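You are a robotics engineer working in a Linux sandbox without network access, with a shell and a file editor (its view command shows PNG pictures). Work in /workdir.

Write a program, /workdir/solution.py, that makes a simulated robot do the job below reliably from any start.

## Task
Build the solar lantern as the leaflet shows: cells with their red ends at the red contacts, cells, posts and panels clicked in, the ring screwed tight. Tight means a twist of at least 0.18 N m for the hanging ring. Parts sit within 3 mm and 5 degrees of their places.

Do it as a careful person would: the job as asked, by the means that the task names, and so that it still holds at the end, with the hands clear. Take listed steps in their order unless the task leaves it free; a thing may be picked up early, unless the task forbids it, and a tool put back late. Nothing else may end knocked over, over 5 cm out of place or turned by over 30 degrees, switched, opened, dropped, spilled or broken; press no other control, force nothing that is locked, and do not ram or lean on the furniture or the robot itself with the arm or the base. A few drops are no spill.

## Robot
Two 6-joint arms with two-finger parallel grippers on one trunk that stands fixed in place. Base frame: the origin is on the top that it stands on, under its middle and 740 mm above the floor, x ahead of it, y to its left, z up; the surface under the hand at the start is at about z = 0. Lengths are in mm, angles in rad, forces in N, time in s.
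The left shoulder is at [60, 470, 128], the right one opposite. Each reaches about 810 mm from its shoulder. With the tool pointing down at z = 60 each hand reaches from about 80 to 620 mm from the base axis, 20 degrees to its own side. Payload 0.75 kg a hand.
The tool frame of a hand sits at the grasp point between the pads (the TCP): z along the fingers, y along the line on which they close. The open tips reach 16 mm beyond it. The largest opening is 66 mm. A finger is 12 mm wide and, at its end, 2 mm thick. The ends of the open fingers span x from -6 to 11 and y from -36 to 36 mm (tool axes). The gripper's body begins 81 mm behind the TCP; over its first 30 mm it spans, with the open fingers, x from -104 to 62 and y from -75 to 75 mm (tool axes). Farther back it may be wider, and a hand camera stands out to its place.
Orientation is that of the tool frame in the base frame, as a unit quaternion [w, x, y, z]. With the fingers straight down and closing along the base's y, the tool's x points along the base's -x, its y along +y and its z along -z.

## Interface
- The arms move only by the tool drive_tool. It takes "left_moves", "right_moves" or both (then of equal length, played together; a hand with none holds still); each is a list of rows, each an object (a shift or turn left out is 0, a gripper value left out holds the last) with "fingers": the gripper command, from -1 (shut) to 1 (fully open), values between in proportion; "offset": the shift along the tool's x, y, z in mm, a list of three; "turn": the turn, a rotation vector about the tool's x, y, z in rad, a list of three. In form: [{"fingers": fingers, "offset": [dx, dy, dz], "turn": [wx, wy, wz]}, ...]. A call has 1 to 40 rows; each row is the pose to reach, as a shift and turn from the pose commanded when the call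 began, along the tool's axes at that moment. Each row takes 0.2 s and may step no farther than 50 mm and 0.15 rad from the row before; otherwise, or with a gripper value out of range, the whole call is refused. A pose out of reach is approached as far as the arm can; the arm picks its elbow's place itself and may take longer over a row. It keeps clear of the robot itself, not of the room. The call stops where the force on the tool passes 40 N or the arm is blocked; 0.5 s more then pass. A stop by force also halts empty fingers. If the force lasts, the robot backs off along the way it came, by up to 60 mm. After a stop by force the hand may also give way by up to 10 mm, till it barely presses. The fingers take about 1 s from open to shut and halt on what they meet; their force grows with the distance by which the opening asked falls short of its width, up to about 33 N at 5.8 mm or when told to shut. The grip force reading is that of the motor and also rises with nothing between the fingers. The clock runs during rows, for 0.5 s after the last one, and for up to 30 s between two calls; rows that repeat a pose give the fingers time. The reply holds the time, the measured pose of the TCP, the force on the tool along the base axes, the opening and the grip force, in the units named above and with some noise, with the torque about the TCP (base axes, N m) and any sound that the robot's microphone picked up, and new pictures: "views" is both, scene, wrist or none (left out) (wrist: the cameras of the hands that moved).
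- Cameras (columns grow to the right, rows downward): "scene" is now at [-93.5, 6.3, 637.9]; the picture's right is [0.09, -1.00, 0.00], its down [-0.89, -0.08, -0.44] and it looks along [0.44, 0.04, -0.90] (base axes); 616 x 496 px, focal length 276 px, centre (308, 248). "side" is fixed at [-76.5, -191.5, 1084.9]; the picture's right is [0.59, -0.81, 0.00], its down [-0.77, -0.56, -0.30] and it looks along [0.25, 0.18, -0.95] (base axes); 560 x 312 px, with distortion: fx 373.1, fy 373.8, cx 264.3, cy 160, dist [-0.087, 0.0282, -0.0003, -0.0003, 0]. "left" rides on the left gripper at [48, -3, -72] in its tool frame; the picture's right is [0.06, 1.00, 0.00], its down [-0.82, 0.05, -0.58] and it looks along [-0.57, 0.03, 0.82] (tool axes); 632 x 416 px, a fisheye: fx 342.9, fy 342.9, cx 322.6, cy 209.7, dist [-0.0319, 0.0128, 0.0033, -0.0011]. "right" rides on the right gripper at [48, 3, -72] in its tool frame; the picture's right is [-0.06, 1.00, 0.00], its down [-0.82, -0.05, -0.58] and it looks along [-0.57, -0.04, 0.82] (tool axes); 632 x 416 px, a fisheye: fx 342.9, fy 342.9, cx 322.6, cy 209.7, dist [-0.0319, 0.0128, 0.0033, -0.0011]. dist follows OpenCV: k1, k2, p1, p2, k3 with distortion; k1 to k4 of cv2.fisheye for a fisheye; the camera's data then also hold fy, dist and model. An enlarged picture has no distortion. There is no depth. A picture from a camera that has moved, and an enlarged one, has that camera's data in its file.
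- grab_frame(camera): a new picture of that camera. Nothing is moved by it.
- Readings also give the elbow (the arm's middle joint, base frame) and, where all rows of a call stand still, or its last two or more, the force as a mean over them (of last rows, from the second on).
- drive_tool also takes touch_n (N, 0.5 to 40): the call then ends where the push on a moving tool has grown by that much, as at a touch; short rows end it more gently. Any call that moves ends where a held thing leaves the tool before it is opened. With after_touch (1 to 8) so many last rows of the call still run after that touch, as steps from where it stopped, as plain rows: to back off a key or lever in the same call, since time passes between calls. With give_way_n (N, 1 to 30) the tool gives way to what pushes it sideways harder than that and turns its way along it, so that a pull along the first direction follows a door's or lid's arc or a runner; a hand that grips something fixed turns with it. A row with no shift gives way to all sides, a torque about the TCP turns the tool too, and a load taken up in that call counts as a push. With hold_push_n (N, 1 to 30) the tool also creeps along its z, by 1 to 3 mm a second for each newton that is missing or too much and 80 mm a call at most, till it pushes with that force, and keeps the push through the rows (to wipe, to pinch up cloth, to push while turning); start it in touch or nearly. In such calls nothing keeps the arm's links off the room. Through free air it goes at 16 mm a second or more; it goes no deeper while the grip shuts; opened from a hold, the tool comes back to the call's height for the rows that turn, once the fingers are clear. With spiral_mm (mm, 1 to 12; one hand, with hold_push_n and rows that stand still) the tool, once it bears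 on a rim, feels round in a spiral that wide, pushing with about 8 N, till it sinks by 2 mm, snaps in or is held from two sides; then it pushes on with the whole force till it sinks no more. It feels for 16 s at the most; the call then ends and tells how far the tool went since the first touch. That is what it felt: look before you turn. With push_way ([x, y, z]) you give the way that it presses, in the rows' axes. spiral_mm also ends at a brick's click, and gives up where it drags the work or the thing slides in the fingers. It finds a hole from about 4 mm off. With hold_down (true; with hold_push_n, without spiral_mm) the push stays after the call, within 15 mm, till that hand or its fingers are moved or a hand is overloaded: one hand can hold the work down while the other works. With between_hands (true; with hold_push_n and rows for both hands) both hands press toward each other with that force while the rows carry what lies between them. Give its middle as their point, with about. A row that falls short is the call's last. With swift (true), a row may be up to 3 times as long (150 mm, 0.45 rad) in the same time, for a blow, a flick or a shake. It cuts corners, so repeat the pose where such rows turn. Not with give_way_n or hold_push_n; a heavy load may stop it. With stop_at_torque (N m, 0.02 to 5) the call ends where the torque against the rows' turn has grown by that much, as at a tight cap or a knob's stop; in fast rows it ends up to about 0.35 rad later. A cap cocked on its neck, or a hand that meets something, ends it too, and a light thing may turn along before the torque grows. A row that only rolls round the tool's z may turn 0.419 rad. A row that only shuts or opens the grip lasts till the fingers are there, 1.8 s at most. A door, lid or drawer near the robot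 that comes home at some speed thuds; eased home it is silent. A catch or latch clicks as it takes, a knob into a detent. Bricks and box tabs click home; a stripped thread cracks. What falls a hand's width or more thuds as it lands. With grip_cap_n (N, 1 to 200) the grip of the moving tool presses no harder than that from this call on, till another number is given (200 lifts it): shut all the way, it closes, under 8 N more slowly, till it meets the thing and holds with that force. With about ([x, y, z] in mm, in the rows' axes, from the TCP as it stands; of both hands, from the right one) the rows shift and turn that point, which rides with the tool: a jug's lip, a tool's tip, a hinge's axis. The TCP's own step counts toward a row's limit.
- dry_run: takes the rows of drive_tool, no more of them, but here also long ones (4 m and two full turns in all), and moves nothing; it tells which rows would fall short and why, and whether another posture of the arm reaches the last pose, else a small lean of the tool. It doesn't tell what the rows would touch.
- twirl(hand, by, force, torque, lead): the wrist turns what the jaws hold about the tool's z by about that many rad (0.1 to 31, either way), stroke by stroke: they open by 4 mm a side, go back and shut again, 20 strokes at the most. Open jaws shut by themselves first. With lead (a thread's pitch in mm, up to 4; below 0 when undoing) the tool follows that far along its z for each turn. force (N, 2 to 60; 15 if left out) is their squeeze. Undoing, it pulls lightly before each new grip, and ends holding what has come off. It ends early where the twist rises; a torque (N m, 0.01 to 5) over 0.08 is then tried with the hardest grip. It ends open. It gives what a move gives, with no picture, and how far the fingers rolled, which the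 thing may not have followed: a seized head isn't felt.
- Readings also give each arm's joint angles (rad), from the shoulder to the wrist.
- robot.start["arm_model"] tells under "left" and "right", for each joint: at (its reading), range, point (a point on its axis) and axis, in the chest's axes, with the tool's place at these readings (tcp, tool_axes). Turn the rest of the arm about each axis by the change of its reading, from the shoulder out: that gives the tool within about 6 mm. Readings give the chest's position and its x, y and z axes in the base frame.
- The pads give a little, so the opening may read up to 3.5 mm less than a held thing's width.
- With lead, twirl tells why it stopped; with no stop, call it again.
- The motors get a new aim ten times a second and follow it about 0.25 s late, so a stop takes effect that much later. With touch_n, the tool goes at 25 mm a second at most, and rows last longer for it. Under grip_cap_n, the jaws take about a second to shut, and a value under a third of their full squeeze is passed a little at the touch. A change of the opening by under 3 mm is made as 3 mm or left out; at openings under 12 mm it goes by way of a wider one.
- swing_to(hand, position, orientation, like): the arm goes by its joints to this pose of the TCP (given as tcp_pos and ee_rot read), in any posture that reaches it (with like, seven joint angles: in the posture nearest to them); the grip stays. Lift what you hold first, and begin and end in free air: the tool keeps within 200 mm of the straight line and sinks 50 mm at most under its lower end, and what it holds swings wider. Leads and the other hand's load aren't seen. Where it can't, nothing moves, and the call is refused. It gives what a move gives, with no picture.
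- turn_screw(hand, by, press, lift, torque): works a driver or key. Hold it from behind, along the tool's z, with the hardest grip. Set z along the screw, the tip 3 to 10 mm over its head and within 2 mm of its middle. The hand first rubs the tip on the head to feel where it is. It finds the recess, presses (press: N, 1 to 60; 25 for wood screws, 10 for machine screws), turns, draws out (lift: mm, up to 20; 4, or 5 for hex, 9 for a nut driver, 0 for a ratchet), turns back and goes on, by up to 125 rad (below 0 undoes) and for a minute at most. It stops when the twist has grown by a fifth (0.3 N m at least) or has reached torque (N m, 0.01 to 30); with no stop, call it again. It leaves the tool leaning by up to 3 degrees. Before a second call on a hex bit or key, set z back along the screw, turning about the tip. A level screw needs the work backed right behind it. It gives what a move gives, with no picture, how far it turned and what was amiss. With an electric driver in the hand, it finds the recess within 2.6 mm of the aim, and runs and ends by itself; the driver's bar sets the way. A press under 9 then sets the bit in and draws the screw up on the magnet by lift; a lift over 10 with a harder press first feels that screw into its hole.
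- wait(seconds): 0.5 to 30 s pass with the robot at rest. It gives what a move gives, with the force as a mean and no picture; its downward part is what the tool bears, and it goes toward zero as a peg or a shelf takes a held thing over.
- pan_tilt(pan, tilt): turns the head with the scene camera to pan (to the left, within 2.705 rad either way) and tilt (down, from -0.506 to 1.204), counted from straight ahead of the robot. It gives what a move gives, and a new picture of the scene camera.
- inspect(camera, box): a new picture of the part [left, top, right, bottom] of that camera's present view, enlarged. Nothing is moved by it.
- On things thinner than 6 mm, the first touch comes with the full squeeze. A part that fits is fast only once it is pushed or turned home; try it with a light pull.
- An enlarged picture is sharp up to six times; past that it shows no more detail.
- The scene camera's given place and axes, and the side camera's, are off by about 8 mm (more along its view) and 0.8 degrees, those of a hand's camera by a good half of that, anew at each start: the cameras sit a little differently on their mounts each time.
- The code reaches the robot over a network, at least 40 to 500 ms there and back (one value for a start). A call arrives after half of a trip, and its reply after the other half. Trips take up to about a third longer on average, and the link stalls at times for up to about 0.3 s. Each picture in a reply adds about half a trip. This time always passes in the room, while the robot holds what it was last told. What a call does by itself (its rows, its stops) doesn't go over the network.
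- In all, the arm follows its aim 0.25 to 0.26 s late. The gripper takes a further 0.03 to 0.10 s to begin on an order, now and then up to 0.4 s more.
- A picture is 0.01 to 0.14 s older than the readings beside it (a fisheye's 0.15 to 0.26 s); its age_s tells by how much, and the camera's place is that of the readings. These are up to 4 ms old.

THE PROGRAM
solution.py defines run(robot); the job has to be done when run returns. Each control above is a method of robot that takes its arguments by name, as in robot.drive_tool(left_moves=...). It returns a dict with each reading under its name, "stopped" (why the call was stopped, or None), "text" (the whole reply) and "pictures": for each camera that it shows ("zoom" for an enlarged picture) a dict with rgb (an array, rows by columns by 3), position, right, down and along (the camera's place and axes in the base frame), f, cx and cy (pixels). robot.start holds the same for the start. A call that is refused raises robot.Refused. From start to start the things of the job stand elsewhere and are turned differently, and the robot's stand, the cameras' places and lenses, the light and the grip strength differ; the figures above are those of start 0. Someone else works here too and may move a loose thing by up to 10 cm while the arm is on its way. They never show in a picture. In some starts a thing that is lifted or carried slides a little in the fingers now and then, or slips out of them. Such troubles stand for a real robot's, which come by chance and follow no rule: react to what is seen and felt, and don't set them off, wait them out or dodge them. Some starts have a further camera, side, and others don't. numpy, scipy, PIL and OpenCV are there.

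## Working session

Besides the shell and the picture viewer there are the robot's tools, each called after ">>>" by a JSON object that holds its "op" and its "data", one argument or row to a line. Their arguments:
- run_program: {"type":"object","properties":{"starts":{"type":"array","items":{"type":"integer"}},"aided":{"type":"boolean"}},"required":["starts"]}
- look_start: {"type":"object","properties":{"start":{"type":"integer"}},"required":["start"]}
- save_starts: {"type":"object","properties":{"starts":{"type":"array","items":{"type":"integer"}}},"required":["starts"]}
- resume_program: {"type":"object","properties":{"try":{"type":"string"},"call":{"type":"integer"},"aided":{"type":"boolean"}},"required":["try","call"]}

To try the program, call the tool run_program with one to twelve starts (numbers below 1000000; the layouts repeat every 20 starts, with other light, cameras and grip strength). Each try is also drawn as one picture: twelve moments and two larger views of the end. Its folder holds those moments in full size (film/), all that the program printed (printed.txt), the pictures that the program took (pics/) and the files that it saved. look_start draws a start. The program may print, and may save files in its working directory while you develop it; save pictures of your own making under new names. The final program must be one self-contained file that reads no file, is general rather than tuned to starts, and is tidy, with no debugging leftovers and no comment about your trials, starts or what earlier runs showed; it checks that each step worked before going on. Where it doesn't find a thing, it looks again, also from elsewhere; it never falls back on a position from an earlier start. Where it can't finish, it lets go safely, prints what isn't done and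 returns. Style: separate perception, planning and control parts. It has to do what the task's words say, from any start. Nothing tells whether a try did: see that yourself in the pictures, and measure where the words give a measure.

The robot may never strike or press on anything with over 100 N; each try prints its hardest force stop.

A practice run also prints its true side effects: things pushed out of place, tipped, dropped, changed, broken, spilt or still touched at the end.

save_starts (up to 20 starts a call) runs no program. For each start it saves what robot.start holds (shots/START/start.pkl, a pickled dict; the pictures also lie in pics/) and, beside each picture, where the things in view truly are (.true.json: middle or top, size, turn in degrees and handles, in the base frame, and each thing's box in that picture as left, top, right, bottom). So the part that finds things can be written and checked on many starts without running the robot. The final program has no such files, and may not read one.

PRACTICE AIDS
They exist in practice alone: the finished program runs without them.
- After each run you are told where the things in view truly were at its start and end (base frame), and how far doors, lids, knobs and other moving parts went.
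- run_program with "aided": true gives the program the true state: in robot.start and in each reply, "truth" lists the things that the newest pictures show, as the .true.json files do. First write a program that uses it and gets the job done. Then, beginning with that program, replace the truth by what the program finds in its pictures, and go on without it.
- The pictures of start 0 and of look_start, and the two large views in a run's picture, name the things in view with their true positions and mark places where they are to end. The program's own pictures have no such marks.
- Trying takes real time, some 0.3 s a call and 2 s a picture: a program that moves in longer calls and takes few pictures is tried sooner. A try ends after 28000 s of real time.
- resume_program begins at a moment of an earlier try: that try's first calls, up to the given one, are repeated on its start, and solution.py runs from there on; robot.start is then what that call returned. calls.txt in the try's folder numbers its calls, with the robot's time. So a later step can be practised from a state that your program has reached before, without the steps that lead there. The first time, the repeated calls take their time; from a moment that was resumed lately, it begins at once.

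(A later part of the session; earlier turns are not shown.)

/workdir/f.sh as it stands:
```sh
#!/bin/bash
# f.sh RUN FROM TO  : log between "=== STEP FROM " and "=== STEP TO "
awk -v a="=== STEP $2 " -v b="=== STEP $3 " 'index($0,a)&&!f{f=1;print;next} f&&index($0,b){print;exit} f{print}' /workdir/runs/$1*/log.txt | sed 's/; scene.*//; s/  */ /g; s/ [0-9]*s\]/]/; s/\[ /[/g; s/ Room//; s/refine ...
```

```bash
cd /workdir; W=170 ./f.sh 043_start66 17 18 'confirm\|travel\|track\|^.*R \[' | head -120; tail -5 runs/043_start66/printed.txt
```

```text
[985] === STEP 17 call 985 real 1615 setbacks 0
[985] > install solar panel (0.0,-31.0,128.8 y0.0 l0.0)
[985] > fetch solar panel (0.0,-31.0,128.8 y0.0 l0.0)
[985] > search solar panel
[991] found 0 of 1 [285] 
[995] found 1 of 1 [286] solar panel(24.7,-191.9,15.9 y89.4 l0.7)
[995] > take solar panel Grasp
[995] > grasp solar panel Grasp
[997] > locate right solar panel
[1000] < locate 0.43 
[1002] < slide (25.1,-226.2,53.6 y-90.5 l169.9) miss [-0.01 0.22 0.72][0.26 0.32 -0.22] F[-1.3 0.1 3.7] w38.1
[1003] < slide (25.0,-222.7,33.9 y-90.5 l169.9) miss [0.36 0.65 0.09][0.03 -0.13 0.42] F[1.6 0.9 3.3] w38.1
[1005] < slide (25.4,-222.4,58.5 y-90.1 l169.8) miss [0.51 -0.69 -0.27][-0.06 -0.04 -0.19] F[-0.4 0.3 -5.3] w24.8
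[1005] > check_grip right
[1008] < fetch right 
[1008] > insert right (0.0,-31.0,128.8 y0.0 l0.0)
[1009] > enter right (-0.0,-31.0,128.8 y-0.0 l0.0)
[1009] > size_up right (-0.0,-31.0,128.8 y-0.0 l0.0)
[1009] > check_grip right
[1016] < slide (184.1,-3.4,159.8 y-79.0 l168.4) miss [-1.76 0.4 -0.39][-0.14 0.04 -0.04] F[-3.2 -6.2 -0.5] w24.8 load(-0.5,-32.8,141.4 y-0.0 l1.1)
[1017] < slide (184.1,-3.4,159.8 y-79.0 l168.4) miss [-0.56 0.69 0.71][0.23 0.01 0.29] F[2.4 10.2 1. ] w24.8 load(-0.7,-31.7,142.7 y0.3 l1.5)
[1018] < slide (184.1,-3.4,159.8 y-79.0 l168.4) miss [-0.06 0.08 0.61][0.08 0.03 -0.02] F[-0.4 -4.9 -3. ] w24.8 load(0.0,-31.2,142.5 y-0.0 l1.3)
[1019] < dip (184.3,-2.8,149.3 y-79.2 l169.5) 7 miss [-0.27 0.09 8.11]  F[-3.2 -5.5 -0.9] w24.8 load(-0.1,-31.3,138.9 y0.1 l0.9)
[1023] < dip (184.2,-2.7,149.1 y-79.1 l169.6) 3.50 miss [0.09 -0.06 3.94]  F[-2.4 -7.4 -1.7] w24.8 load(0.1,-30.9,134.7 y-0.0 l0.4)
[1024] < dip (184.2,-2.7,149.1 y-79.1 l169.6) -4.50 miss [0.17 0.78 0.44]  F[-2.2 -6.2 3.7] w24.8 load(-0.7,-30.7,131.2 y-0.0 l0.2)
[1024] < enter True 
[1024] > lower right (-0.0,-31.0,128.8 y-0.0 l0.0)
[1025] < slide (184.2,-2.7,144.1 y-79.1 l169.6) miss [0.17 0.91 5.03][0.52 -0.02 -0.06] F[2.3 2.4 11.1] w24.8 load(-1.0,-30.6,131.1 y-0.1 l0.5)
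[1029] < relax F[-0.5 -4.6 -2. ] w24.8 load(-0.4,-30.5,131.2 y0.4 l0.5)
[1029] < lower True 
[1029] < insert (-0.0,-31.0,128.8 y-0.0 l0.0) 
[1029] > fasten right (-0.0,-31.0,128.8 y-0.0 l0.0)
[1029] > let_go right base (-0.0,-31.0,128.8 y-0.0 l0.0)
[1031] < slide (187.2,-9.2,188.9 y-79.1 l169.0) miss [-0.6 0.65 1.11][0.24 -0.04 0.03] F[0. 0.5 -3.4] w28.7
[1032] > secure solar panel
[1032] > push solar panel
[1035] < slide (175.4,29.8,155.4 y-103.1 l168.0) miss [0.27 -0.54 0.21][-0.14 0.06 0.11] F[-0.1 1.7 2.9] w0.0
[1036] < slide (175.4,29.8,148.4 y-103.1 l168.0) miss [0.55 -0.13 4.75][0.21 -0.59 -0.13] F[0.1 4.5 12.5] w0.0
[1036] > press_home right 34
[1037] < press int64 9.50 F[-1.3 -8.1 4.8] w0.0
[1038] < press int64 10.16 F[-1.1 -5.9 8.2] w0.0
[1039] < press int64 13.68 F[-1.5 -4. 13. ] w0.0
[1040] < press int64 18.02 F[-0.8 0.2 18. ] w0.0
[1041] < press int64 20.27 F[-1.4 -5.7 19.4] w0.0
[1042] < press int64 29.62 F[0.6 6. 29. ] w0.0
[1043] < press int64 34.97 F[0.5 7.3 34.2] w0.0
[1044] < relax F[1.1 5.7 0.6] w0.0
[1045] < slide (175.9,29.9,178.5 y-103.0 l166.9) miss [0.43 0.29 -1.29][0.22 -0.11 -0.06] F[-1.7 -8.9 -4.1] w0.0
[1045] > push post
[1048] > push post
[1050] > push post
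[1052] > push post
[1054] > push solar panel
[1057] < slide (175.5,25.9,155.4 y104.7 l168.0) miss [-1. -0.33 0.85][-0.17 0.1 0.25] F[0.9 -5.3 2.5] w0.0
[1058] < slide (175.5,25.9,155.4 y104.7 l168.0) miss [0.1 -0.22 -1.07][-0.13 -0.2 -0.15] F[-0.1 -1.7 3.1] w0.0
[1059] < slide (175.5,25.9,148.4 y104.7 l168.0) miss [-0.11 -0.22 4.74][-0.25 -0.19 -0.13] F[-1.2 -3.1 13.3] w0.0
[1059] > press_home left 34
[1060] < press int64 7.57 F[-0.1 5.3 5.4] w0.0
[1061] < press int64 11.40 F[-0.3 0.1 11.4] w0.0
[1062] < press int64 14.51 F[-0.3 5.8 13.3] w0.0
[1063] < press int64 18.00 F[-1.6 6. 16.9] w0.0
[1064] < press int64 21.94 F[0.8 5.2 21.3] w0.0
[1065] < press int64 23.41 F[-0.1 6.8 22.4] w0.0
[1066] < press int64 27.42 F[0.1 5.3 26.9] w0.0
[1067] < press int64 34.41 F[0.7 -0.6 34.4] w0.0
[1068] < relax F[0. -2.1 0.6] w0.0
[1069] < slide (175.1,25.5,178.3 y104.3 l167.2) miss [0.35 0.4 0.82][0.03 -0.13 -0.18] F[0.1 0.4 -4.2] w0.0
[1069] > push post
[1072] > push post
[1074] > push post
[1076] > push post
[1078] ! secure the solar panel doesn't click
[1078] ! install the solar panel doesn't click
[1078] === STEP 17r1 call 1078
[1078] > recover
[1078] > withdraw left
[1078] > withdraw right
[1078] > find_lantern
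[1079] > survey
[1082] found 0 of 0 [300, 301, 302] 
[1082] === STEP 17 call 1082 real 1753 setbacks 1
[1082] > install solar panel (0.0,-31.0,128.8 y0.0 l0.0)
[1082] > fetch solar panel (0.0,-31.0,128.8 y0.0 l0.0)
[1082] > take solar panel Grasp
[1082] > grasp solar panel Grasp
[1084] > locate left solar panel
[1087] < locate 2.32 
[1089] < slide (171.3,59.3,168.6 y103.1 l170.1) miss [-0.73 -0.64 0.44][0.02 0.04 -0.24] F[-0.4 -1.5 4.4] w37.7
[1090] < slide (172.0,56.0,148.9 y103.1 l170.1) miss [1.63 0.08 1.15][-0.1 0.19 0.52] F[0. -1.4 3.7] w37.7
[1091] < slide (172.0,56.0,148.9 y103.1 l170.1) miss [0.3 -0.41 -0.36][-0.19 -0.06 0.09] F[-0.2 -2.7 1.7] w37.7
[1092] ! grasp the grip missed the solar panel
[1092] ! take the grip missed the solar panel
[1092] ! fetch the grip missed the solar panel
[1092] ! install the grip missed the solar panel
[1092] === STEP 17r2 call 1092
[1092] > recover
[1092] > withdraw left
[1094] < slide (171.9,60.6,177.8 y103.0 l169.8) miss [-0.32 0.39 -0.04][0.39 0.14 -0.02] F[0. 0.3 -5.2] w35.5
[1095] > withdraw right
[1095] > find_lantern
[1096] > survey
[1099] found 0 of 0 [306, 307, 308] 
[1099] === STEP 17 call 1099 real 1772 setbacks 2
[1099] > install solar panel (0.0,-31.0,128.8 y0.0 l0.0)
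[1099] > fetch solar panel (0.0,-31.0,128.8 y0.0 l0.0)
[1099] > take solar panel Grasp
[1099] > grasp solar panel Grasp
[1101] > locate left solar panel
[1104] < locate 0.97 
[1106] < slide (188.3,-12.4,168.8 y103.3 l179.8) miss [0.47 -0.27 0.49][0.02 -0.21 0.21] F[3.7 -15. 2.6] w37.6
[1107] < slide (188.2,-12.4,148.8 y103.3 l179.8) miss [-0.66 -0.2 1.94][-0.2 0.08 0.11] F[3.3 -11.8 1.5] w37.6
[1108] < slide (188.2,-12.4,148.8 y103.3 l179.8) miss [-0.75 -0. -0.49][0.01 0.14 -0.01] F[0.7 -1.1 3.1] w37.6
[1109] ! grasp the grip missed the solar panel
[1109] ! take the grip missed the solar panel
[1109] ! fetch the grip missed the solar panel
[1109] ! install the grip missed the solar panel
[1109] === STEP 17r3 call 1109
[1109] > recover
[1109] > withdraw left
[1111] < slide (186.0,-12.8,176.4 y102.5 l180.0) miss [0.5 0.21 -0.6 ][-0.01 -0.08 0.04] F[-2.6 13.3 -4.3] w35.9
Step 18: the solar panel doesn't click.
Step 18: the grip missed the solar panel.
Step 18: the grip missed the solar panel.
done 18 unheard 0
```

```bash
cd /workdir; W=170 ./f.sh 043_start66 17 18 'confirm\|travel\|track\|^.*R \[' | sed -n 120,200p; grep -n "CALL\|=== STEP" runs/043_start66/log.txt | sed -n 14,70p | cut -c1-110
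```

```text
[1111] < slide (186.0,-12.8,176.4 y102.5 l180.0) miss [0.5 0.21 -0.6 ][-0.01 -0.08 0.04] F[-2.6 13.3 -4.3] w35.9
[1112] > withdraw right
[1112] > find_lantern
[1113] > survey
[1116] found 0 of 0 [312, 313, 314] 
[1116] === STEP 17 call 1116 real 1794 setbacks 3
[1116] > install solar panel (0.0,-31.0,128.8 y0.0 l0.0)
[1116] > fetch solar panel (0.0,-31.0,128.8 y0.0 l0.0)
[1116] > take solar panel Grasp
[1116] > grasp solar panel Grasp
[1118] > locate left solar panel
[1121] < locate 0.52 
[1123] < slide (168.9,67.0,169.4 y103.7 l170.2) miss [0.46 0.48 -0.04][-0.29 -0.1 -0.03] F[0.9 0.2 3.6] w37.7
[1124] < slide (169.6,63.7,149.7 y103.7 l170.2) miss [0.08 -0.03 0.65][-0.28 -0.05 0.09] F[0.5 -1.2 3.6] w37.7
[1126] < slide (169.5,63.8,174.9 y103.9 l170.0) miss [-0.8 0.85 -0.39][0.17 0.08 -0.11] F[0.5 1.2 -5.6] w24.8 load(-0.3,-32.0,155.0 y-177.6 l0.8)
[1126] > check_grip left
[1129] < fetch left 
[1129] > insert left (0.0,-31.0,128.8 y0.0 l0.0)
[1130] > enter left (-0.0,-31.0,128.8 y-180.0 l0.0)
[1130] > size_up left (-0.0,-31.0,128.8 y-180.0 l0.0)
[1130] > check_grip left
[1137] < slide (170.3,65.1,159.4 y101.1 l168.4) miss [0.8 0.13 0.45][0.12 0.1 -0.01] F[3.2 -8.7 0.8] w24.8 load(-0.2,-30.2,142.2 y180.0 l1.2)
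[1138] < dip (170.5,64.4,149.4 y101.1 l169.7) 7 miss [-0.74 0. 6.78]  F[-1.3 4.8 -0.1] w24.8 load(-0.1,-31.7,137.6 y179.7 l0.6)
[1142] < dip (170.7,64.5,149.1 y101.1 l169.7) 3.50 miss [-1.31 0.47 2.7 ]  F[-1.9 7. -1. ] w24.8 load(-0.7,-32.2,133.5 y-180.0 l0.2)
[1143] < dip (170.7,64.5,149.1 y101.1 l169.7) -4.50 miss [-0.22 -0.13 0.27]  F[-1.9 8.2 4.5] w24.8 load(0.1,-31.2,131.1 y-179.9 l0.3)
[1143] < enter True 
[1143] > lower left (-0.0,-31.0,128.8 y-180.0 l0.0)
[1144] < slide (170.7,64.5,144.1 y101.1 l169.7) miss [-0.28 -0.82 5.53][-0.67 -0.07 -0.01] F[0. -1.7 6.1] w24.8 load(1.0,-31.5,131.8 y180.0 l0.7)
[1148] < relax F[-1.1 5.2 -3.3] w24.8 load(0.6,-31.0,131.7 y-179.8 l0.7)
[1148] < lower True 
[1148] < insert (-0.0,-31.0,128.8 y-180.0 l0.0) 
[1148] > fasten left (-0.0,-31.0,128.8 y-180.0 l0.0)
[1148] > let_go left base (-0.0,-31.0,128.8 y-180.0 l0.0)
[1150] < slide (169.4,71.5,189.2 y100.8 l169.1) miss [0.46 -0.04 0.37][-0.19 -0.21 0.06] F[0.5 0.1 -4.5] w28.7
[1151] > secure solar panel
[1151] > push solar panel
[1154] < slide (175.3,24.1,155.2 y104.6 l168.0) miss [0.6 0.13 0.11][0.1 -0.08 0.25] F[-0.1 -0.9 3.4] w0.0
[1155] < slide (175.3,24.1,148.2 y104.6 l168.0) miss [0.49 -0.06 4.32][-0.13 -0.37 0.07] F[0.5 -5.2 11.9] w0.0
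[1155] > press_home left 34
[1156] < press int64 7.84 F[-0.3 6.9 3.7] w0.0
[1157] < press int64 10.03 F[-0.8 3.4 9.4] w0.0
[1158] < press int64 13.58 F[-0.5 2.7 13.3] w0.0
[1159] < press int64 17.72 F[-0.3 0.7 17.7] w0.0
[1160] CALL drive_tool None ['heard: snap']
[1160] < press int64 21.26 F[-0.3 1.6 21.2] w0.0
[1161] < relax F[0.4 -2.9 -0.3] w0.0
[1162] < slide (175.5,23.7,176.6 y104.6 l167.4) miss [0.45 0. 0.01][0.04 -0.12 -0.1 ] F[0.3 0.1 -4.4] w0.0
[1162] clicks 8
[1162] TRUE base (203.0,34.0,0.0 y-79.0 l0.0) 
[1162] > finish
[1162] > put_away left
[1162] > withdraw left
[1164] < slide (168.9,22.9,205.9 y104.5 l167.4) miss [0.06 0.66 -0.09][0.24 0.01 -0.25] F[0.4 -0.1 -5. ] w6.0
[1165] > put_away right
[1165] > withdraw right
[1166] TRUE base (203.0,34.0,0.0 y-79.0 l0.0) lantern base [0. 0.] z0.0 y0 t0; lantern deck [0. 1.] z24.0 y-180 t0; led column [0. 1.] z52.0 y-180 t0; mirror cone [0. 1.]
[1166] end call 1166 real 1853
451:[443 647s] === STEP 8 call 443 real 678 setbacks 0
504:[495 703s]     CALL drive_tool None ['heard: snap']
512:[499 709s] === STEP 9 call 499 real 733 setbacks 0
558:[538 762s] === STEP 10 call 538 real 774 setbacks 0
601:[574 814s] === STEP 11 call 574 real 819 setbacks 0
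644:[610 869s] === STEP 12 call 610 real 862 setbacks 0
687:[646 920s] === STEP 13 call 646 real 905 setbacks 0
733:[690 974s] === STEP 14 call 690 real 961 setbacks 0
775:[727 1020s] === STEP 15 call 727 real 1006 setbacks 0
963:[931 1373s] === STEP 16 call 931 real 1534 setbacks 0
1017:[983 1456s]      CALL drive_tool None ['heard: snap']
1023:[985 1460s] === STEP 17 call 985 real 1615 setbacks 0
1108:[1078 1602s] === STEP 17r1 call 1078
1117:[1082 1602s] === STEP 17 call 1082 real 1753 setbacks 1
1133:[1092 1623s] === STEP 17r2 call 1092
1144:[1099 1632s] === STEP 17 call 1099 real 1772 setbacks 2
1160:[1109 1652s] === STEP 17r3 call 1109
1171:[1116 1662s] === STEP 17 call 1116 real 1794 setbacks 3
1218:[1160 1720s]      CALL drive_tool None ['heard: snap']
```

```bash
cd /workdir; cat > solution.py <<'E'
import time
def run(robot):
    time.sleep(4)
    for i in range(2):
        r = robot.wait(seconds=0.5)
        print(r["clock"], [l for l in r["text"].splitlines() if "heard" in l], r["left_tcp_pos"])
E
```

```text
(no output)
```

>>> {"op": "resume_program", "data": {
  "try": "045_start90",
  "call": 137,
  "aided": true
}}

```text
start 90: the program ran to its end; ended at 294 s after 2 calls; force stops 0; side effects: ln cell1 is still touched; picture: runs/047_start90/film.png
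truly, at the start (base frame, mm): lantern base middle [219.0, 53.0, 80.0], turned -53.0 degrees; lantern deck middle [105.0, -210.0, 22.0], turned -90.0 degrees; led column middle [255.0, -330.0, 36.0], turned -90.0 degrees; mirror cone middle [195.0, -330.0, 15.0], turned -90.0 degrees; wide frosted pane middle [224.0, 339.0, 50.0], turned -90.0 degrees; narrow frosted pane middle [224.0, 229.0, 50.0], turned -90.0 degrees; wide frosted pane middle [284.0, 339.0, 50.0], turned -90.0 degrees; narrow frosted pane middle [284.0, 229.0, 50.0], turned -90.0 degrees; lantern roof middle [230.0, -210.0, 20.0], turned -90.0 degrees; red seal middle [130.0, -330.0, 12.0], turned -90.0 degrees; lantern cell middle [62.0, 338.0, 20.0], turned -90.0 degrees; lantern cell middle [63.0, 228.0, 20.0], turned -90.0 degrees; corner post middle [142.0, 358.0, 55.0], turned -90.0 degrees; corner post middle [142.0, 308.0, 55.0], turned -90.0 degrees; corner post middle [143.0, 258.0, 55.0], turned -90.0 degrees; corner post middle [143.0, 208.0, 55.0], turned -90.0 degrees
truly, at the end (base frame, mm): lantern base middle [211.0, 24.0, 80.0], turned -53.0 degrees; lantern deck middle [105.0, -210.0, 22.0], turned -90.0 degrees; led column middle [255.0, -330.0, 36.0], turned -90.0 degrees; mirror cone middle [195.0, -330.0, 15.0], turned -90.0 degrees; wide frosted pane middle [224.0, 339.0, 50.0], turned -90.0 degrees; narrow frosted pane middle [224.0, 229.0, 50.0], turned -90.0 degrees; narrow frosted pane middle [284.0, 229.0, 50.0], turned -90.0 degrees; lantern roof middle [230.0, -210.0, 20.0], turned -90.0 degrees; red seal middle [130.0, -330.0, 12.0], turned -90.0 degrees; lantern cell middle [62.0, 338.0, 20.0], turned -90.0 degrees; lantern cell middle [229.0, 38.0,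 16.0], turned -53.0 degrees; corner post middle [142.0, 358.0, 55.0], turned -90.0 degrees; corner post middle [142.0, 308.0, 55.0], turned -90.0 degrees; corner post middle [143.0, 258.0, 55.0], turned -90.0 degrees; corner post middle [143.0, 208.0, 55.0], turned -90.0 degrees; hanging ring middle [75.0, -330.0, 34.0], turned -90.0 degrees
292.9 ['heard: snap'] [236.4, 16.5, 23.2]
294.2 [] [236.4, 16.5, 23.2]
```

```bash
cd /workdir; cat > solution.py <<'E'
import time
def run(robot):
    time.sleep(4)
    r = robot.inspect(camera="scene", box=[100, 100, 300, 300])
    print(repr(r["text"]), list(r))
    for i in range(2):
        r = robot.wait(seconds=0.5)
        print(r["clock"], [l for l in r["text"].splitlines() if "heard" in l], r["left_tcp_pos"])
E
```

```text
(no output)
```

>>> {"op": "resume_program", "data": {
  "try": "045_start90",
  "call": 137
}}

```text
start 90: the program ran to its end; ended at 295 s after 3 calls; force stops 0; side effects: ln cell1 is still touched; picture: runs/048_start90/film.png
truly, at the start (base frame, mm): lantern base middle [219.0, 53.0, 80.0], turned -53.0 degrees; lantern deck middle [105.0, -210.0, 22.0], turned -90.0 degrees; led column middle [255.0, -330.0, 36.0], turned -90.0 degrees; mirror cone middle [195.0, -330.0, 15.0], turned -90.0 degrees; wide frosted pane middle [224.0, 339.0, 50.0], turned -90.0 degrees; narrow frosted pane middle [224.0, 229.0, 50.0], turned -90.0 degrees; wide frosted pane middle [284.0, 339.0, 50.0], turned -90.0 degrees; narrow frosted pane middle [284.0, 229.0, 50.0], turned -90.0 degrees; lantern roof middle [230.0, -210.0, 20.0], turned -90.0 degrees; red seal middle [130.0, -330.0, 12.0], turned -90.0 degrees; lantern cell middle [62.0, 338.0, 20.0], turned -90.0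 degrees; lantern cell middle [63.0, 228.0, 20.0], turned -90.0 degrees; corner post middle [142.0, 358.0, 55.0], turned -90.0 degrees; corner post middle [142.0, 308.0, 55.0], turned -90.0 degrees; corner post middle [143.0, 258.0, 55.0], turned -90.0 degrees; corner post middle [143.0, 208.0, 55.0], turned -90.0 degrees
truly, at the end (base frame, mm): lantern base middle [211.0, 24.0, 80.0], turned -53.0 degrees; lantern deck middle [105.0, -210.0, 22.0], turned -90.0 degrees; led column middle [255.0, -330.0, 36.0], turned -90.0 degrees; mirror cone middle [195.0, -330.0, 15.0], turned -90.0 degrees; wide frosted pane middle [224.0, 339.0, 50.0], turned -90.0 degrees; narrow frosted pane middle [224.0, 229.0, 50.0], turned -90.0 degrees; wide frosted pane middle [284.0, 339.0, 50.0], turned -90.0 degrees; narrow frosted pane middle [284.0, 229.0, 50.0], turned -90.0 degrees; lantern roof middle [230.0, -210.0, 20.0], turned -90.0 degrees; red seal middle [130.0, -330.0, 12.0], turned -90.0 degrees; lantern cell middle [62.0, 338.0, 20.0], turned -90.0 degrees; lantern cell middle [229.0, 38.0, 16.0], turned -53.0 degrees; corner post middle [142.0, 358.0, 55.0], turned -90.0 degrees; corner post middle [142.0, 308.0, 55.0], turned -90.0 degrees; corner post middle [143.0, 258.0, 55.0], turned -90.0 degrees; corner post middle [143.0, 208.0, 55.0], turned -90.0 degrees
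'2.48 times; it has an f, cx and cy of its own' ['stopped', 'text', '2.48 times; it has an f, cx and cy of its own', 'pictures']
293.4 [] [236.4, 16.5, 23.2]
294.6 [] [236.4, 16.5, 23.2]
```

```bash
cd /workdir; cat runs/045_start89/printed.txt; W=200 ./f.sh 045_start89 1 3 'confirm' | head -90
```

```text
Step 2: the cell slipped out of the fingers.
Step 2: the lantern is not where it was seen.
Step 2: the lantern is not in sight.
Step 2: the lantern is not in sight.
Step 2: the lantern is not in sight.
Step 2: the lantern is not in sight.
Step 2: the lantern is not in sight.
Step 2: the lantern is not in sight.
Step 2: the lantern is not in sight.
Step 2: the lantern is not in sight.
done 1 unheard 0
[152] === STEP 1 call 152 real 389 setbacks 0
[152] > install cell (0.0,-21.0,14.6 y0.0 l0.0)
[152] > fetch cell (0.0,-21.0,14.6 y0.0 l0.0)
[152] > take cell Grasp
[152] > grasp cell Grasp
[153] < travel (42.7,291.6,72.7 y95.8 l156.8) miss [-0.6 1.39 0.12][0.55 -0.29 -0.01] F[1.1 -0.8 2.8] w42.7
[154] > locate left cell
[157] track cell [69, 70] 0.98/328 0.00/0 => 2.5 -0.5 0.2 |0.0 -0.6 0.1
[157] < locate 2.57 
[159] < slide (43.3,299.2,50.1 y95.9 l157.3) miss [0.13 0.31 0.86][0.38 0.2 -0.14] F[-0.6 -0.1 3. ] w29.8
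[160] < slide (44.1,306.9,31.6 y95.9 l157.3) miss [-0.25 0.32 -0.37][-0.04 -0.14 -0.12] F[0.6 -0.6 3.8] w29.8
[162] < slide (43.6,310.3,42.4 y95.7 l167.8) miss [0.47 0.7 0.59][0.01 0.15 0.15] F[0.8 -4.6 -1.3] w16.7
[163] < slide (44.2,302.7,42.4 y95.7 l167.8) miss [-0.37 1.63 -0.2 ][0.11 0.13 0.16] F[-0.4 5.2 -0.5] w16.7
[164] < slide (44.2,302.7,62.4 y95.8 l157.3) miss [-1.06 0.85 -0.45][0.32 0.27 -0.15] F[-1.8 6. -1.9] w16.7
[164] > check_grip left
[167] track cell [71, 72] 0.94/279 1.00/2 => 0.2 0.1 -0.3 |0.3 0.8 0.3
[167] < fetch left 
[167] > insert left (0.0,-21.0,14.6 y0.0 l0.0)
[168] CALL drive_tool None ['heard: thud']
[168] DROP cell row 11 (62.1,177.1,154.2 y-82.1 l2.3)
[169] ! travel the cell slipped out of the fingers
[169] ! insert the cell slipped out of the fingers
[169] ! install the cell slipped out of the fingers
[169] === STEP 1r1 call 169
[169] > recover
[169] > withdraw left
[171] < travel (340.0,423.0,240.0 y170.5 l180.0) miss [0.27 0.19 -0.27][0.03 -0. -0.24] F[5.2 -2.2 3.9] w0.0
[171] > withdraw right
[171] > find_lantern
[172] track base [73] 0.90/790 | 0.90/785 | 0.90/791 => -1.8 -1.7 0.0 |-0.0 0.0 0.6
[172] > survey
[176] found 1 of 1 [74, 75, 76, 77] cell(206.6,29.7,46.6 y-75.9 l2.5)
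[177] LANDED [([69.0, 222.0, 18.0], -116.0, 33, [5.0, 32.0]), ([229.0, 30.0, 15.0], -75.0, 7, [5.0, 25.0])] seen ['(206.6,29.7,46.6 y-75.9 l2.5)']
[177] === STEP 1 call 177 real 426 setbacks 1
[177] > install cell (0.0,-21.0,14.6 y0.0 l0.0)
[177] > fetch cell (0.0,-21.0,14.6 y0.0 l0.0)
[177] > examine cell
[179] > locate left cell 10
[182] track cell [78, 79] 0.06/13 0.67/55 | 0.94/188 0.93/83 WIDE => 2.0 15.5 -29.1 |-0.9 2.8 1.1
[182] < locate 33.05 
[182] > take cell Grasp
[182] > grasp cell Grasp
[183] < travel (340.0,423.0,240.0 y170.5 l180.0) miss [0.27 0.08 -0.28][-0.15 -0.04 -0.31] F[6.2 -2. 3.4] w66.0
[184] < travel (228.9,-5.2,70.2 y106.7 l156.4) miss [-0.76 -1.11 -1.51][-0.36 0.07 0.15] F[-4. -8.4 -1. ] w31.0
[185] > locate right cell
[188] track cell [80, 81] 0.68/207 1.00/60 | 0.66/19 0.84/33 | 0.75/191 0.97/66 | 0.66/198 1.00/60 => 1.1 0.2 -0.6 |0.0 0.1 -0.0
[188] < locate 1.28 
[190] < slide (228.2,3.7,46.7 y106.7 l156.3) miss [-0.49 -1.29 -1.03][-0.42 -0.07 -0.06] F[-3.3 -7.1 0.5] w29.9
[191] < slide (227.2,11.7,28.3 y106.7 l156.3) miss [0.06 -0.84 0.26][-0.34 -0.15 -0.06] F[-3.6 -9.2 2.5] w29.8
[193] < slide (227.3,11.0,52.9 y106.8 l156.6) miss [-0.71 -3.22 -6.28][-1.03 0.27 -0.11] F[0.6 0.6 -9.6] w16.6 load(3.7,19.1,33.5 y-0.1 l3.1)
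[194] < slide (226.6,7.8,56.7 y106.5 l157.6) miss [-0.55 -1.5 -4.07][-0.41 0.24 -0.11] F[0. 0.9 -8.5] w16.6 load(5.1,18.1,39.3 y-0.2 l2.9)
[194] > check_grip right
[197] track cell [82, 83] 0.71/212 0.64/40 | 0.72/214 0.64/40 | 0.50/139 0.48/31 | 0.71/212 0.64/39 => -1.2 -0.2 1.4 |0.3 -0.3 -0.0
[197] < fetch right 
[197] > insert right (0.0,-21.0,14.6 y0.0 l0.0)
[198] < travel (187.5,1.4,53.4 y105.2 l156.9) miss [-2.19 -2.53 -5.8 ][-0.9 0.29 0.24] F[-0.2 -1.6 -1.9] w16.6 load(2.0,-24.0,32.5 y0.2 l1.0)
[198] > enter right (0.0,-21.0,14.6 y-0.0 l0.0)
[198] > size_up right (0.0,-21.0,14.6 y-0.0 l0.0)
[198] > check_grip right
[201] track cell [84, 85] 0.77/231 0.88/65 | 0.77/230 0.85/63 | 0.77/233 0.88/64 | 0.78/233 0.88/65 => -0.1 -0.1 0.3 |0.3 -0.2 0.1
[204] R [86, 87] base 0.21/402, cell 0.82/241 ; base 2.1 -1.4 -0.1 |0.0 -0.2 0.8
[204] R [88, 89] base 0.21/407, cell 0.82/244 ; base 2.1 -1.4 -0.1 |0.0 -0.2 0.7
[204] ! size_up the lantern is not where it was seen
[204] ! enter the lantern is not where it was seen
[204] ! insert the lantern is not where it was seen
[204] ! install the lantern is not where it was seen
[204] === STEP 1r2 call 204
[204] > recover
[204] > withdraw left
[205] < travel (340.0,-423.0,240.0 y-170.5 l180.0) miss [0.16 0.9 -1.09][0.2 0.02 -0.06] F[1. 1. -6.7] w16.6
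[205] > find_lantern
[206] track base [90] 0.00/0 | 0.06/42 | 0.00/0 => 0.1 0.0 0.0 |-0.0 0.0 0.0
[206] ! find_lantern the lantern is not in sight
[206] ! recover the lantern is not in sight
[206] === STEP 1r3 call 206
[206] > recover
[206] > withdraw left
[206] > put_away right
[206] > resting_place right
[206] < resting_place (90.0,-80.0,9.0 y9.5 l0.0) 
[206] > carry right (90.0,-80.0,9.0 y9.5 l0.0)
[207] < travel (108.2,-76.8,32.7 y-170.3 l156.9) miss [-0.84 0.96 0.39][0.17 0.31 0.25] F[-0.1 1.9 1.8] w16.6 load(70.2,-137.0,18.5 y84.5 l0.4)
[207] > set_down right (90.0,-80.0,9.0 y9.5 l0.0)
[208] < slide (108.2,-76.8,25.7 y-170.3 l156.9) miss [-1.23 1.27 5.97][0.37 0.27 0.11] F[2.1 3.2 12.6] w16.6 load(69.7,-137.3,17.0 y84.4 l0.5)
[209] < slide (108.2,-76.8,19.7 y-170.3 l156.9) miss [-1.14 1.48 11.67][0.65 0.37 0.24] F[0.6 -1.6 20.1] w16.6 load(69.5,-137.2,16.8 y84.5 l0.7)
[210] < relax F[-0.8 -1.2 -1.9] w16.6 load(69.7,-137.1,17.0 y84.5 l0.7)
[210] > let_go right None (88.9,-78.5,9.0 y9.5 l0.0)
[212] < slide (123.1,-74.1,68.4 y-170.0 l156.5) miss [0.31 0.89 3.15][0.56 -0.11 0.14] F[-1. 0.2 -3.9] w30.5
[213] > withdraw right
[214] < travel (340.0,-423.0,240.0 y-170.5 l180.0) miss [-0.04 1.18 0.37][0.02 -0.19 -0.02] F[5.8 1.7 1.9] w43.4
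```

```bash
cd /workdir; cat src/d_find.py; cat off.py
```

```text
# ---------------------------------------------------------------- perception: cameras and their calibration

TABLE_GREY = np.array([135.0, 140.0, 142.0])


def camera_pose(picture):
    return Pose(picture["position"], from_axes(picture["right"], picture["down"], picture["along"]))


class Camera:
    """One of the robot's cameras, with its colours balanced on the bare table."""

    def __init__(self, link, name, body):
        self.link, self.name, self.body = link, name, body
        self.whole = View(link.robot.start["pictures"][name], body)
        self.gain = np.ones(3)

    def balance(self, around, others):
        view = self.view()
        points = np.array(around) * [1, 1, 0] + np.vstack([circle(r, 0) for r in (80, 95, 110)])
        pixels = view.project(points)
        bare = view.inside(pixels, 3) & (cast(others, self.body.pose.p, view.rays(pixels))[3] < 0)
        if bare.sum() > 10:
            self.gain = self.gain * TABLE_GREY / np.median(view.colours(pixels[bare])[:, 0], axis=0)

    def view(self, points=None, margin=12):
        """A new picture, enlarged to the given points if that shows them better."""
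        box = None
        if points is not None:
            size = np.array([self.whole.width, self.whole.height])
            pixels = np.clip(self.whole.project(points), 0, size)
            middle, half = (pixels.min(0) + pixels.max(0)) / 2, np.maximum(np.ptp(pixels, axis=0) / 2 + margin, 40)
            box = np.r_[np.maximum(middle - half, 0), np.minimum(middle + half, size)].astype(int)
        if box is None or max(box[2:] - box[:2]) > 440:
            picture = self.link.call("grab_frame", camera=self.name)["pictures"][self.name]
        else:
            picture = self.link.call("inspect", camera=self.name, box=box.tolist())["pictures"]["zoom"]
        return View(dict(picture, rgb=picture["rgb"] * self.gain), self.body)


def corners_of(bodies):
    return np.vstack([body.pose(body.shape.vertices) for body in bodies])


@dataclass
class Sighting:
    """A landmark's pose in a camera's frame; hand is None for the scene camera."""
    hand: object
    q: np.ndarray
    landmark: Body
    seen: Pose
    whitening: np.ndarray


class Calibration:
    """Finds the joints' offsets and the cameras' mounts from sightings of things that lie flat."""

    def __init__(self, hands, scene):
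        self.hands, self.scene = hands, scene
        self.given = [hand.mount for hand in hands] + [scene.local]
        self.values = np.zeros(30)
        self.apply(self.values)
        self.sightings, self.tips = [], []

    def add(self, hand, view, landmark, others):
        """Fit a landmark that is closely placed already, and keep what the view says of it."""
        fit = Fit({landmark: spread(30, 30, 4, 4)}, others)
        before = fit.state()
        fit.refine([(view, [landmark])], 0.8)
        covariance = fit.covariance + np.diag(spread(0.25, 0.35, 0.2, 0.08) ** 2)
        self.sightings.append(Sighting(hand, hand and hand.q, landmark, view.camera.pose.inv() @ landmark.pose,
                                       np.linalg.cholesky(np.linalg.inv(covariance)).T))
        fit.restore(before)

    def add_fingers(self, hand):
        """Keep where the hand's camera, as it is mounted now, sees the fingertips."""
        tips = FINGERTIP + [[0, s * WIDEST / 2, 0] for s in SIDES]
        self.tips.append((hand, tips, hand.camera.local.inv()(tips)))

    def apply(self, values):
        for hand, given, own in zip(self.hands, self.given, values[:24].reshape(2, 12)):
            hand.offsets, hand.camera.local = own[:6], given.nudged(own[6:])
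            hand.update(hand.q, hand.width)
        self.scene.local = self.given[2].nudged(values[24:30])

    def solve(self):
        """Returns each sighting's miss, in standard deviations."""
        landmarks = list({s.landmark: None for s in self.sightings})
        starts = [flat(*part.pose.p[:2], part.kind.rest, part.pose.yaw) for part in landmarks]
        arm = np.r_[np.full(6, 0.04), spread(4, 5, 0.5, 0.5)]
        scale = np.r_[arm, arm, spread(8, 14, 0.9, 0.9), np.tile([60, 60, 0.3], len(starts))]

        def misses(scaled):
            values = scaled * scale
            self.apply(values)
            for landmark, start, (x, y, yaw) in zip(landmarks, starts, values[30:].reshape(-1, 3)):
                landmark.place(start.nudged([x, y, 0, 0, 0, yaw]))
            rows = []
            for s in self.sightings:
                eye = s.hand.pose_at(s.q) @ s.hand.camera.local if s.hand else self.scene.pose
                rows.append(s.whitening @ s.landmark.pose.twist_to(eye @ s.seen))
            rows += [(hand.camera.local(seen) - tips).ravel() / 0.3 for hand, tips, seen in self.tips]
            return np.concatenate(rows + [scaled])

        result = least_squares(misses, np.r_[self.values, np.zeros(3 * len(starts))] / scale,
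                               loss="soft_l1", f_scale=2.0, max_nfev=20, ftol=1e-3)
        rest = misses(result.x)
        self.values = (result.x * scale)[:30]
        return np.linalg.norm(rest[:6 * len(self.sightings)].reshape(-1, 6), axis=1) / np.sqrt(6)


# ---------------------------------------------------------------- perception: finding things


class Part(Body):
    def __init__(self, kind, pose):
        super().__init__(kind.shape, pose)
        self.kind = kind

    @property
    def toppled(self):
        return self.pose.lean > 45


def likeness(tones, wanted):
    """From 0 to 1, how like the wanted tones these are."""
    chroma = 0.13 + 0.3 * np.linalg.norm(wanted[..., 1:], axis=-1)
    miss = tones - wanted
    brightness = np.where(miss[..., 0] < 0, 0.42, 0.3)     # shadows darken
    return np.exp(-0.5 * ((miss[..., 0] / brightness) ** 2 + (miss[..., 1:] ** 2).sum(-1) / chroma ** 2))


def filling(view, body, others):
    """How well the colours inside a body's outline match its paints."""
    pixels = view.project(body.pose(body.shape.vertices))
    low, high = np.maximum(pixels.min(0), 0), np.minimum(pixels.max(0), [view.width - 1, view.height - 1])
    if (high - low).min() < 3:
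        return 0.0
    grid = np.stack(np.meshgrid(*np.linspace(low, high, 36).T), -1).reshape(-1, 2)
    eye, rays = view.camera.pose.p, view.rays(grid)
    depth, wanted, spreads, met = cast([body] + [b for b in others if b is not body], eye, rays)
    shown = (met == 0) & (eye[2] + depth * rays[:, 2] > body.shape.rack)
    if shown.sum() < 10:
        return 0.0
    seen, wanted = tone(view.colours(grid[shown])[:, 0]), wanted[shown]
    even = np.abs(seen[:, 0] - wanted[:, 0] - np.median(seen[:, 0] - wanted[:, 0])) < 0.15 * spreads[shown]
    return float(likeness(seen, wanted).mean() * (0.4 + 0.6 * even.mean()))


def in_workspace(points):
    return (points[..., 0] > -60) & (points[..., 0] < 620) & (np.abs(points[..., 1]) < 480)


def yaw_variants(body, angles):
    """Twists that turn a body about the vertical."""
    return [(body, np.r_[0, 0, 0, body.pose.R[2] * np.radians(a)]) for a in angles if a]


def redness(view, part, pose):
    """How red the picture is where the part's red pieces would be."""
    pieces = [solid.vertices.mean(0) for solid in part.shape.solids if solid.paint in ("red", "rust")]
    return tone(view.colours(view.project(pose(pieces)))[:, 0])[:, 1].mean()


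def patches(view, kind, others, astray):
    """The pixels that have a kind's colour and show no known body, and by how much what lies there is raised.

    A part that has gone astray may also lie on one of the broad ones."""
    grid = np.stack(np.meshgrid(np.arange(0, view.width, 4), np.arange(0, view.height, 4)), -1).reshape(-1, 2)
    key = tone(0.85 * np.array(PAINTS[kind.key][:3]))
    grid = grid[(likeness(tone(view.colours(grid)[:, 0]), key) > 0.3) & in_workspace(view.on_level(grid, TRAY_TOP))]
    eye, rays = view.camera.pose.p, view.rays(grid)
    depth, expected, _, met = cast(others, eye, rays)
    broad = np.array([astray and isinstance(body, Part) and body.kind in (BASE, DECK, ROOF) for body in others] + [False])
    free = (met < 0) | (broad[met] & (likeness(expected, key) < 0.25))
    return grid[free], np.where(met < 0, 0, eye[2] + np.minimum(depth, 1e4) * rays[:, 2] - TRAY_TOP)[free]


def sweep(view, kind, rest, others, astray):
    """Slide a kind's outline, turned every way, over each patch of a view that may show it.

    Returns (score, pose) of the likeliest places."""
    middle = rest(kind.shape.centre * [1, 1, 0] + [0, 0, np.median(kind.shape.skin[:, 2])])
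    grid, raised = patches(view, kind, others, astray)
    cells, members, counts = np.unique(grid // (4 * SLIDE), axis=0, return_inverse=True, return_counts=True)
    period = np.clip(kind.period if rest.lean < 1 else 180, 1, 180)
    step = np.clip(900 / np.ptp(rest(kind.shape.vertices), axis=0)[:2].max(), 6, 23)
    found = []
    for cell in np.flatnonzero(counts > 3):
        anchor, lift = (cells[cell] + 0.5) * 4 * SLIDE, np.median(raised[members.ravel() == cell])
        for yaw in np.linspace(-period / 2, period / 2, int(period / step) + 1, endpoint=False):
            def lying_at(pixel):
                return Pose(view.on_level(pixel, middle[2] + lift)[0] - rot_z(yaw) @ middle, rot_z(yaw)) @ rest

            trial = Body(kind.shape, lying_at(anchor))
            for score, shift in Fit({trial: spread()}, others if lift else []).shifts(view, [trial], 2 * SLIDE, 3)[1]:
                if np.abs(grid - (anchor + shift)).max(1).min() < 14:
                    found.append((score, lying_at(anchor + shift)))
    return found


def confirm(view, part, others, doubt=0.7, lean=0.3):
    """Fit a part that lies within some millimetres of where it is placed; returns how well it matches."""
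    def refined(play):
        return Fit({part: standing(part, 10, doubt, 15, lean)}, others).refine([(view, [part])], play)

    refined(6.0)
    if part.kind.period > 180:
        part.local = max([part.local, part.local @ flat(0, 0, 0, 180)], key=lambda pose: redness(view, part, pose))
    share, count = refined(2.0).support()
    return share * min(1.0, count / 15) * np.sqrt(filling(view, part, others))


def standing(part, across, height, yaw, lean=0.3):
    """How far a part that rests on something level may be from where it is believed to be."""
    level = spread(across, height, lean, yaw * (part.kind.period > 0)).reshape(2, 3)
    return np.sqrt(level ** 2 @ part.pose.R ** 2).ravel() + np.radians([0, 0, 0, part.kind.wobble, 0, 0])


def facing(views, body):
    """The view that shows a body nearest to its middle."""
    return min(views, key=lambda view: np.linalg.norm(view.project(body.centre) - [view.width / 2, view.height / 2]))


def overlap(a, b):
    return min(one.shape.clearance(one.pose.inv()(two.pose(two.shape.skin))).min() for one, two in ((a, b), (b, a))) < 2


def candidates(views, kind, rest, others, doubt, astray, count):
    """The likeliest places of a kind of part that rests in a certain way, as (match, part)."""
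    places = [(score, pose, view) for view in views for score, pose in sweep(view, kind, rest, others, astray)]
    tried = []
    for _, pose, view in sorted(places, key=lambda entry: -entry[0]):
        part = Part(kind, pose)
        if (len(tried) < count and view.inside(view.project(corners_of([part]))).mean() > 0.7
                and all(np.linalg.norm(part.centre - other.centre) > (20 if match > 0.55 else 4) for match, other in tried)):
            tried.append((confirm(view, part, others, doubt, 5 if astray else 0.3), part))
    return tried


def find_parts(views, kinds, others, doubt=0.7, astray=False):
    """Look for one part for each entry of kinds; returns those that were found.

    Parts that have gone astray may have toppled, or lie askew."""
    found, missing = [], list(kinds)
    leaflets = [body for body in others if body.shape is LEAFLET.shape]

    def new(part):
        twins = [body for body in others if body.shape is part.shape and np.linalg.norm(body.centre - part.centre) < 20]
        return not any(overlap(part, other) for other in found + leaflets + twins)

    for _ in range(2):
        tried = [entry for kind in dict.fromkeys(missing)
                 for rest in [flat(0, 0, kind.rest)] + [fall.raised(TRAY_TOP / 2) for fall in kind.falls if astray]
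                 for entry in candidates(views, kind, rest, others + found, doubt, astray, 4 + 2 * missing.count(kind))]
        for match, part in sorted(tried, key=lambda entry: -entry[0]):
            if match > part.kind.match and part.kind in missing and new(part):
                missing.remove(part.kind)
                found.append(part)
    return found
"""offline: exec this, then job=state('019',15)"""
import sys,os,glob; sys.path.insert(0,'/workdir')
exec(open('/workdir/dev.py').read())
_keep=(Fit.refine,Fit.acquire,find_parts,match_ends)
exec(open('/workdir/z_dev.py').read()); Fit.refine,Fit.acquire,find_parts,match_ends=_keep
def state(run,n):
    d=glob.glob(f'/workdir/runs/{run}*')[0]
    class U(pickle.Unpickler):
        def find_class(s,m,name): return globals()[name] if name in globals() and 'numpy' not in m else super().find_class(m,name)
    u=U(open(f'{d}/state{n}.pkl','rb')); u.persistent_load=lambda i: None if i[0]=='r' else globals()[i[1]] if i[0]=='g' else globals()[i[1]].shape
    return u.load()[0]
def snap(path):
    class U(pickle.Unpickler):
        def find_class(s,m,name): return globals()[name] if name in globals() and 'numpy' not in m else super().find_class(m,name)
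    u=U(open(path,'rb')); u.persistent_load=lambda i: None if i[0]=='r' else globals()[i[1]] if i[0]=='g' else globals()[i[1]].shape
    return u.load()
Bench.track=_track; Fit.merit=_merit; Bench.fit_lantern=_fl
def pics(run,a,b,bench,cam=None):
    d=glob.glob(f'/workdir/runs/{run}*')[0]; out=[]; cam=cam or bench.scene
    for f in sorted(glob.glob(f'{d}/pics/*.png')):
        if a<=int(os.path.basename(f).split('_')[0])<=b:
            j=json.load(open(f[:-3]+'json')); j.setdefault('f',j.get('fx')); 
            out.append(View(dict(j,rgb=np.array(Image.open(f).convert('RGB'))*cam.gain),cam.body))
    return out
```

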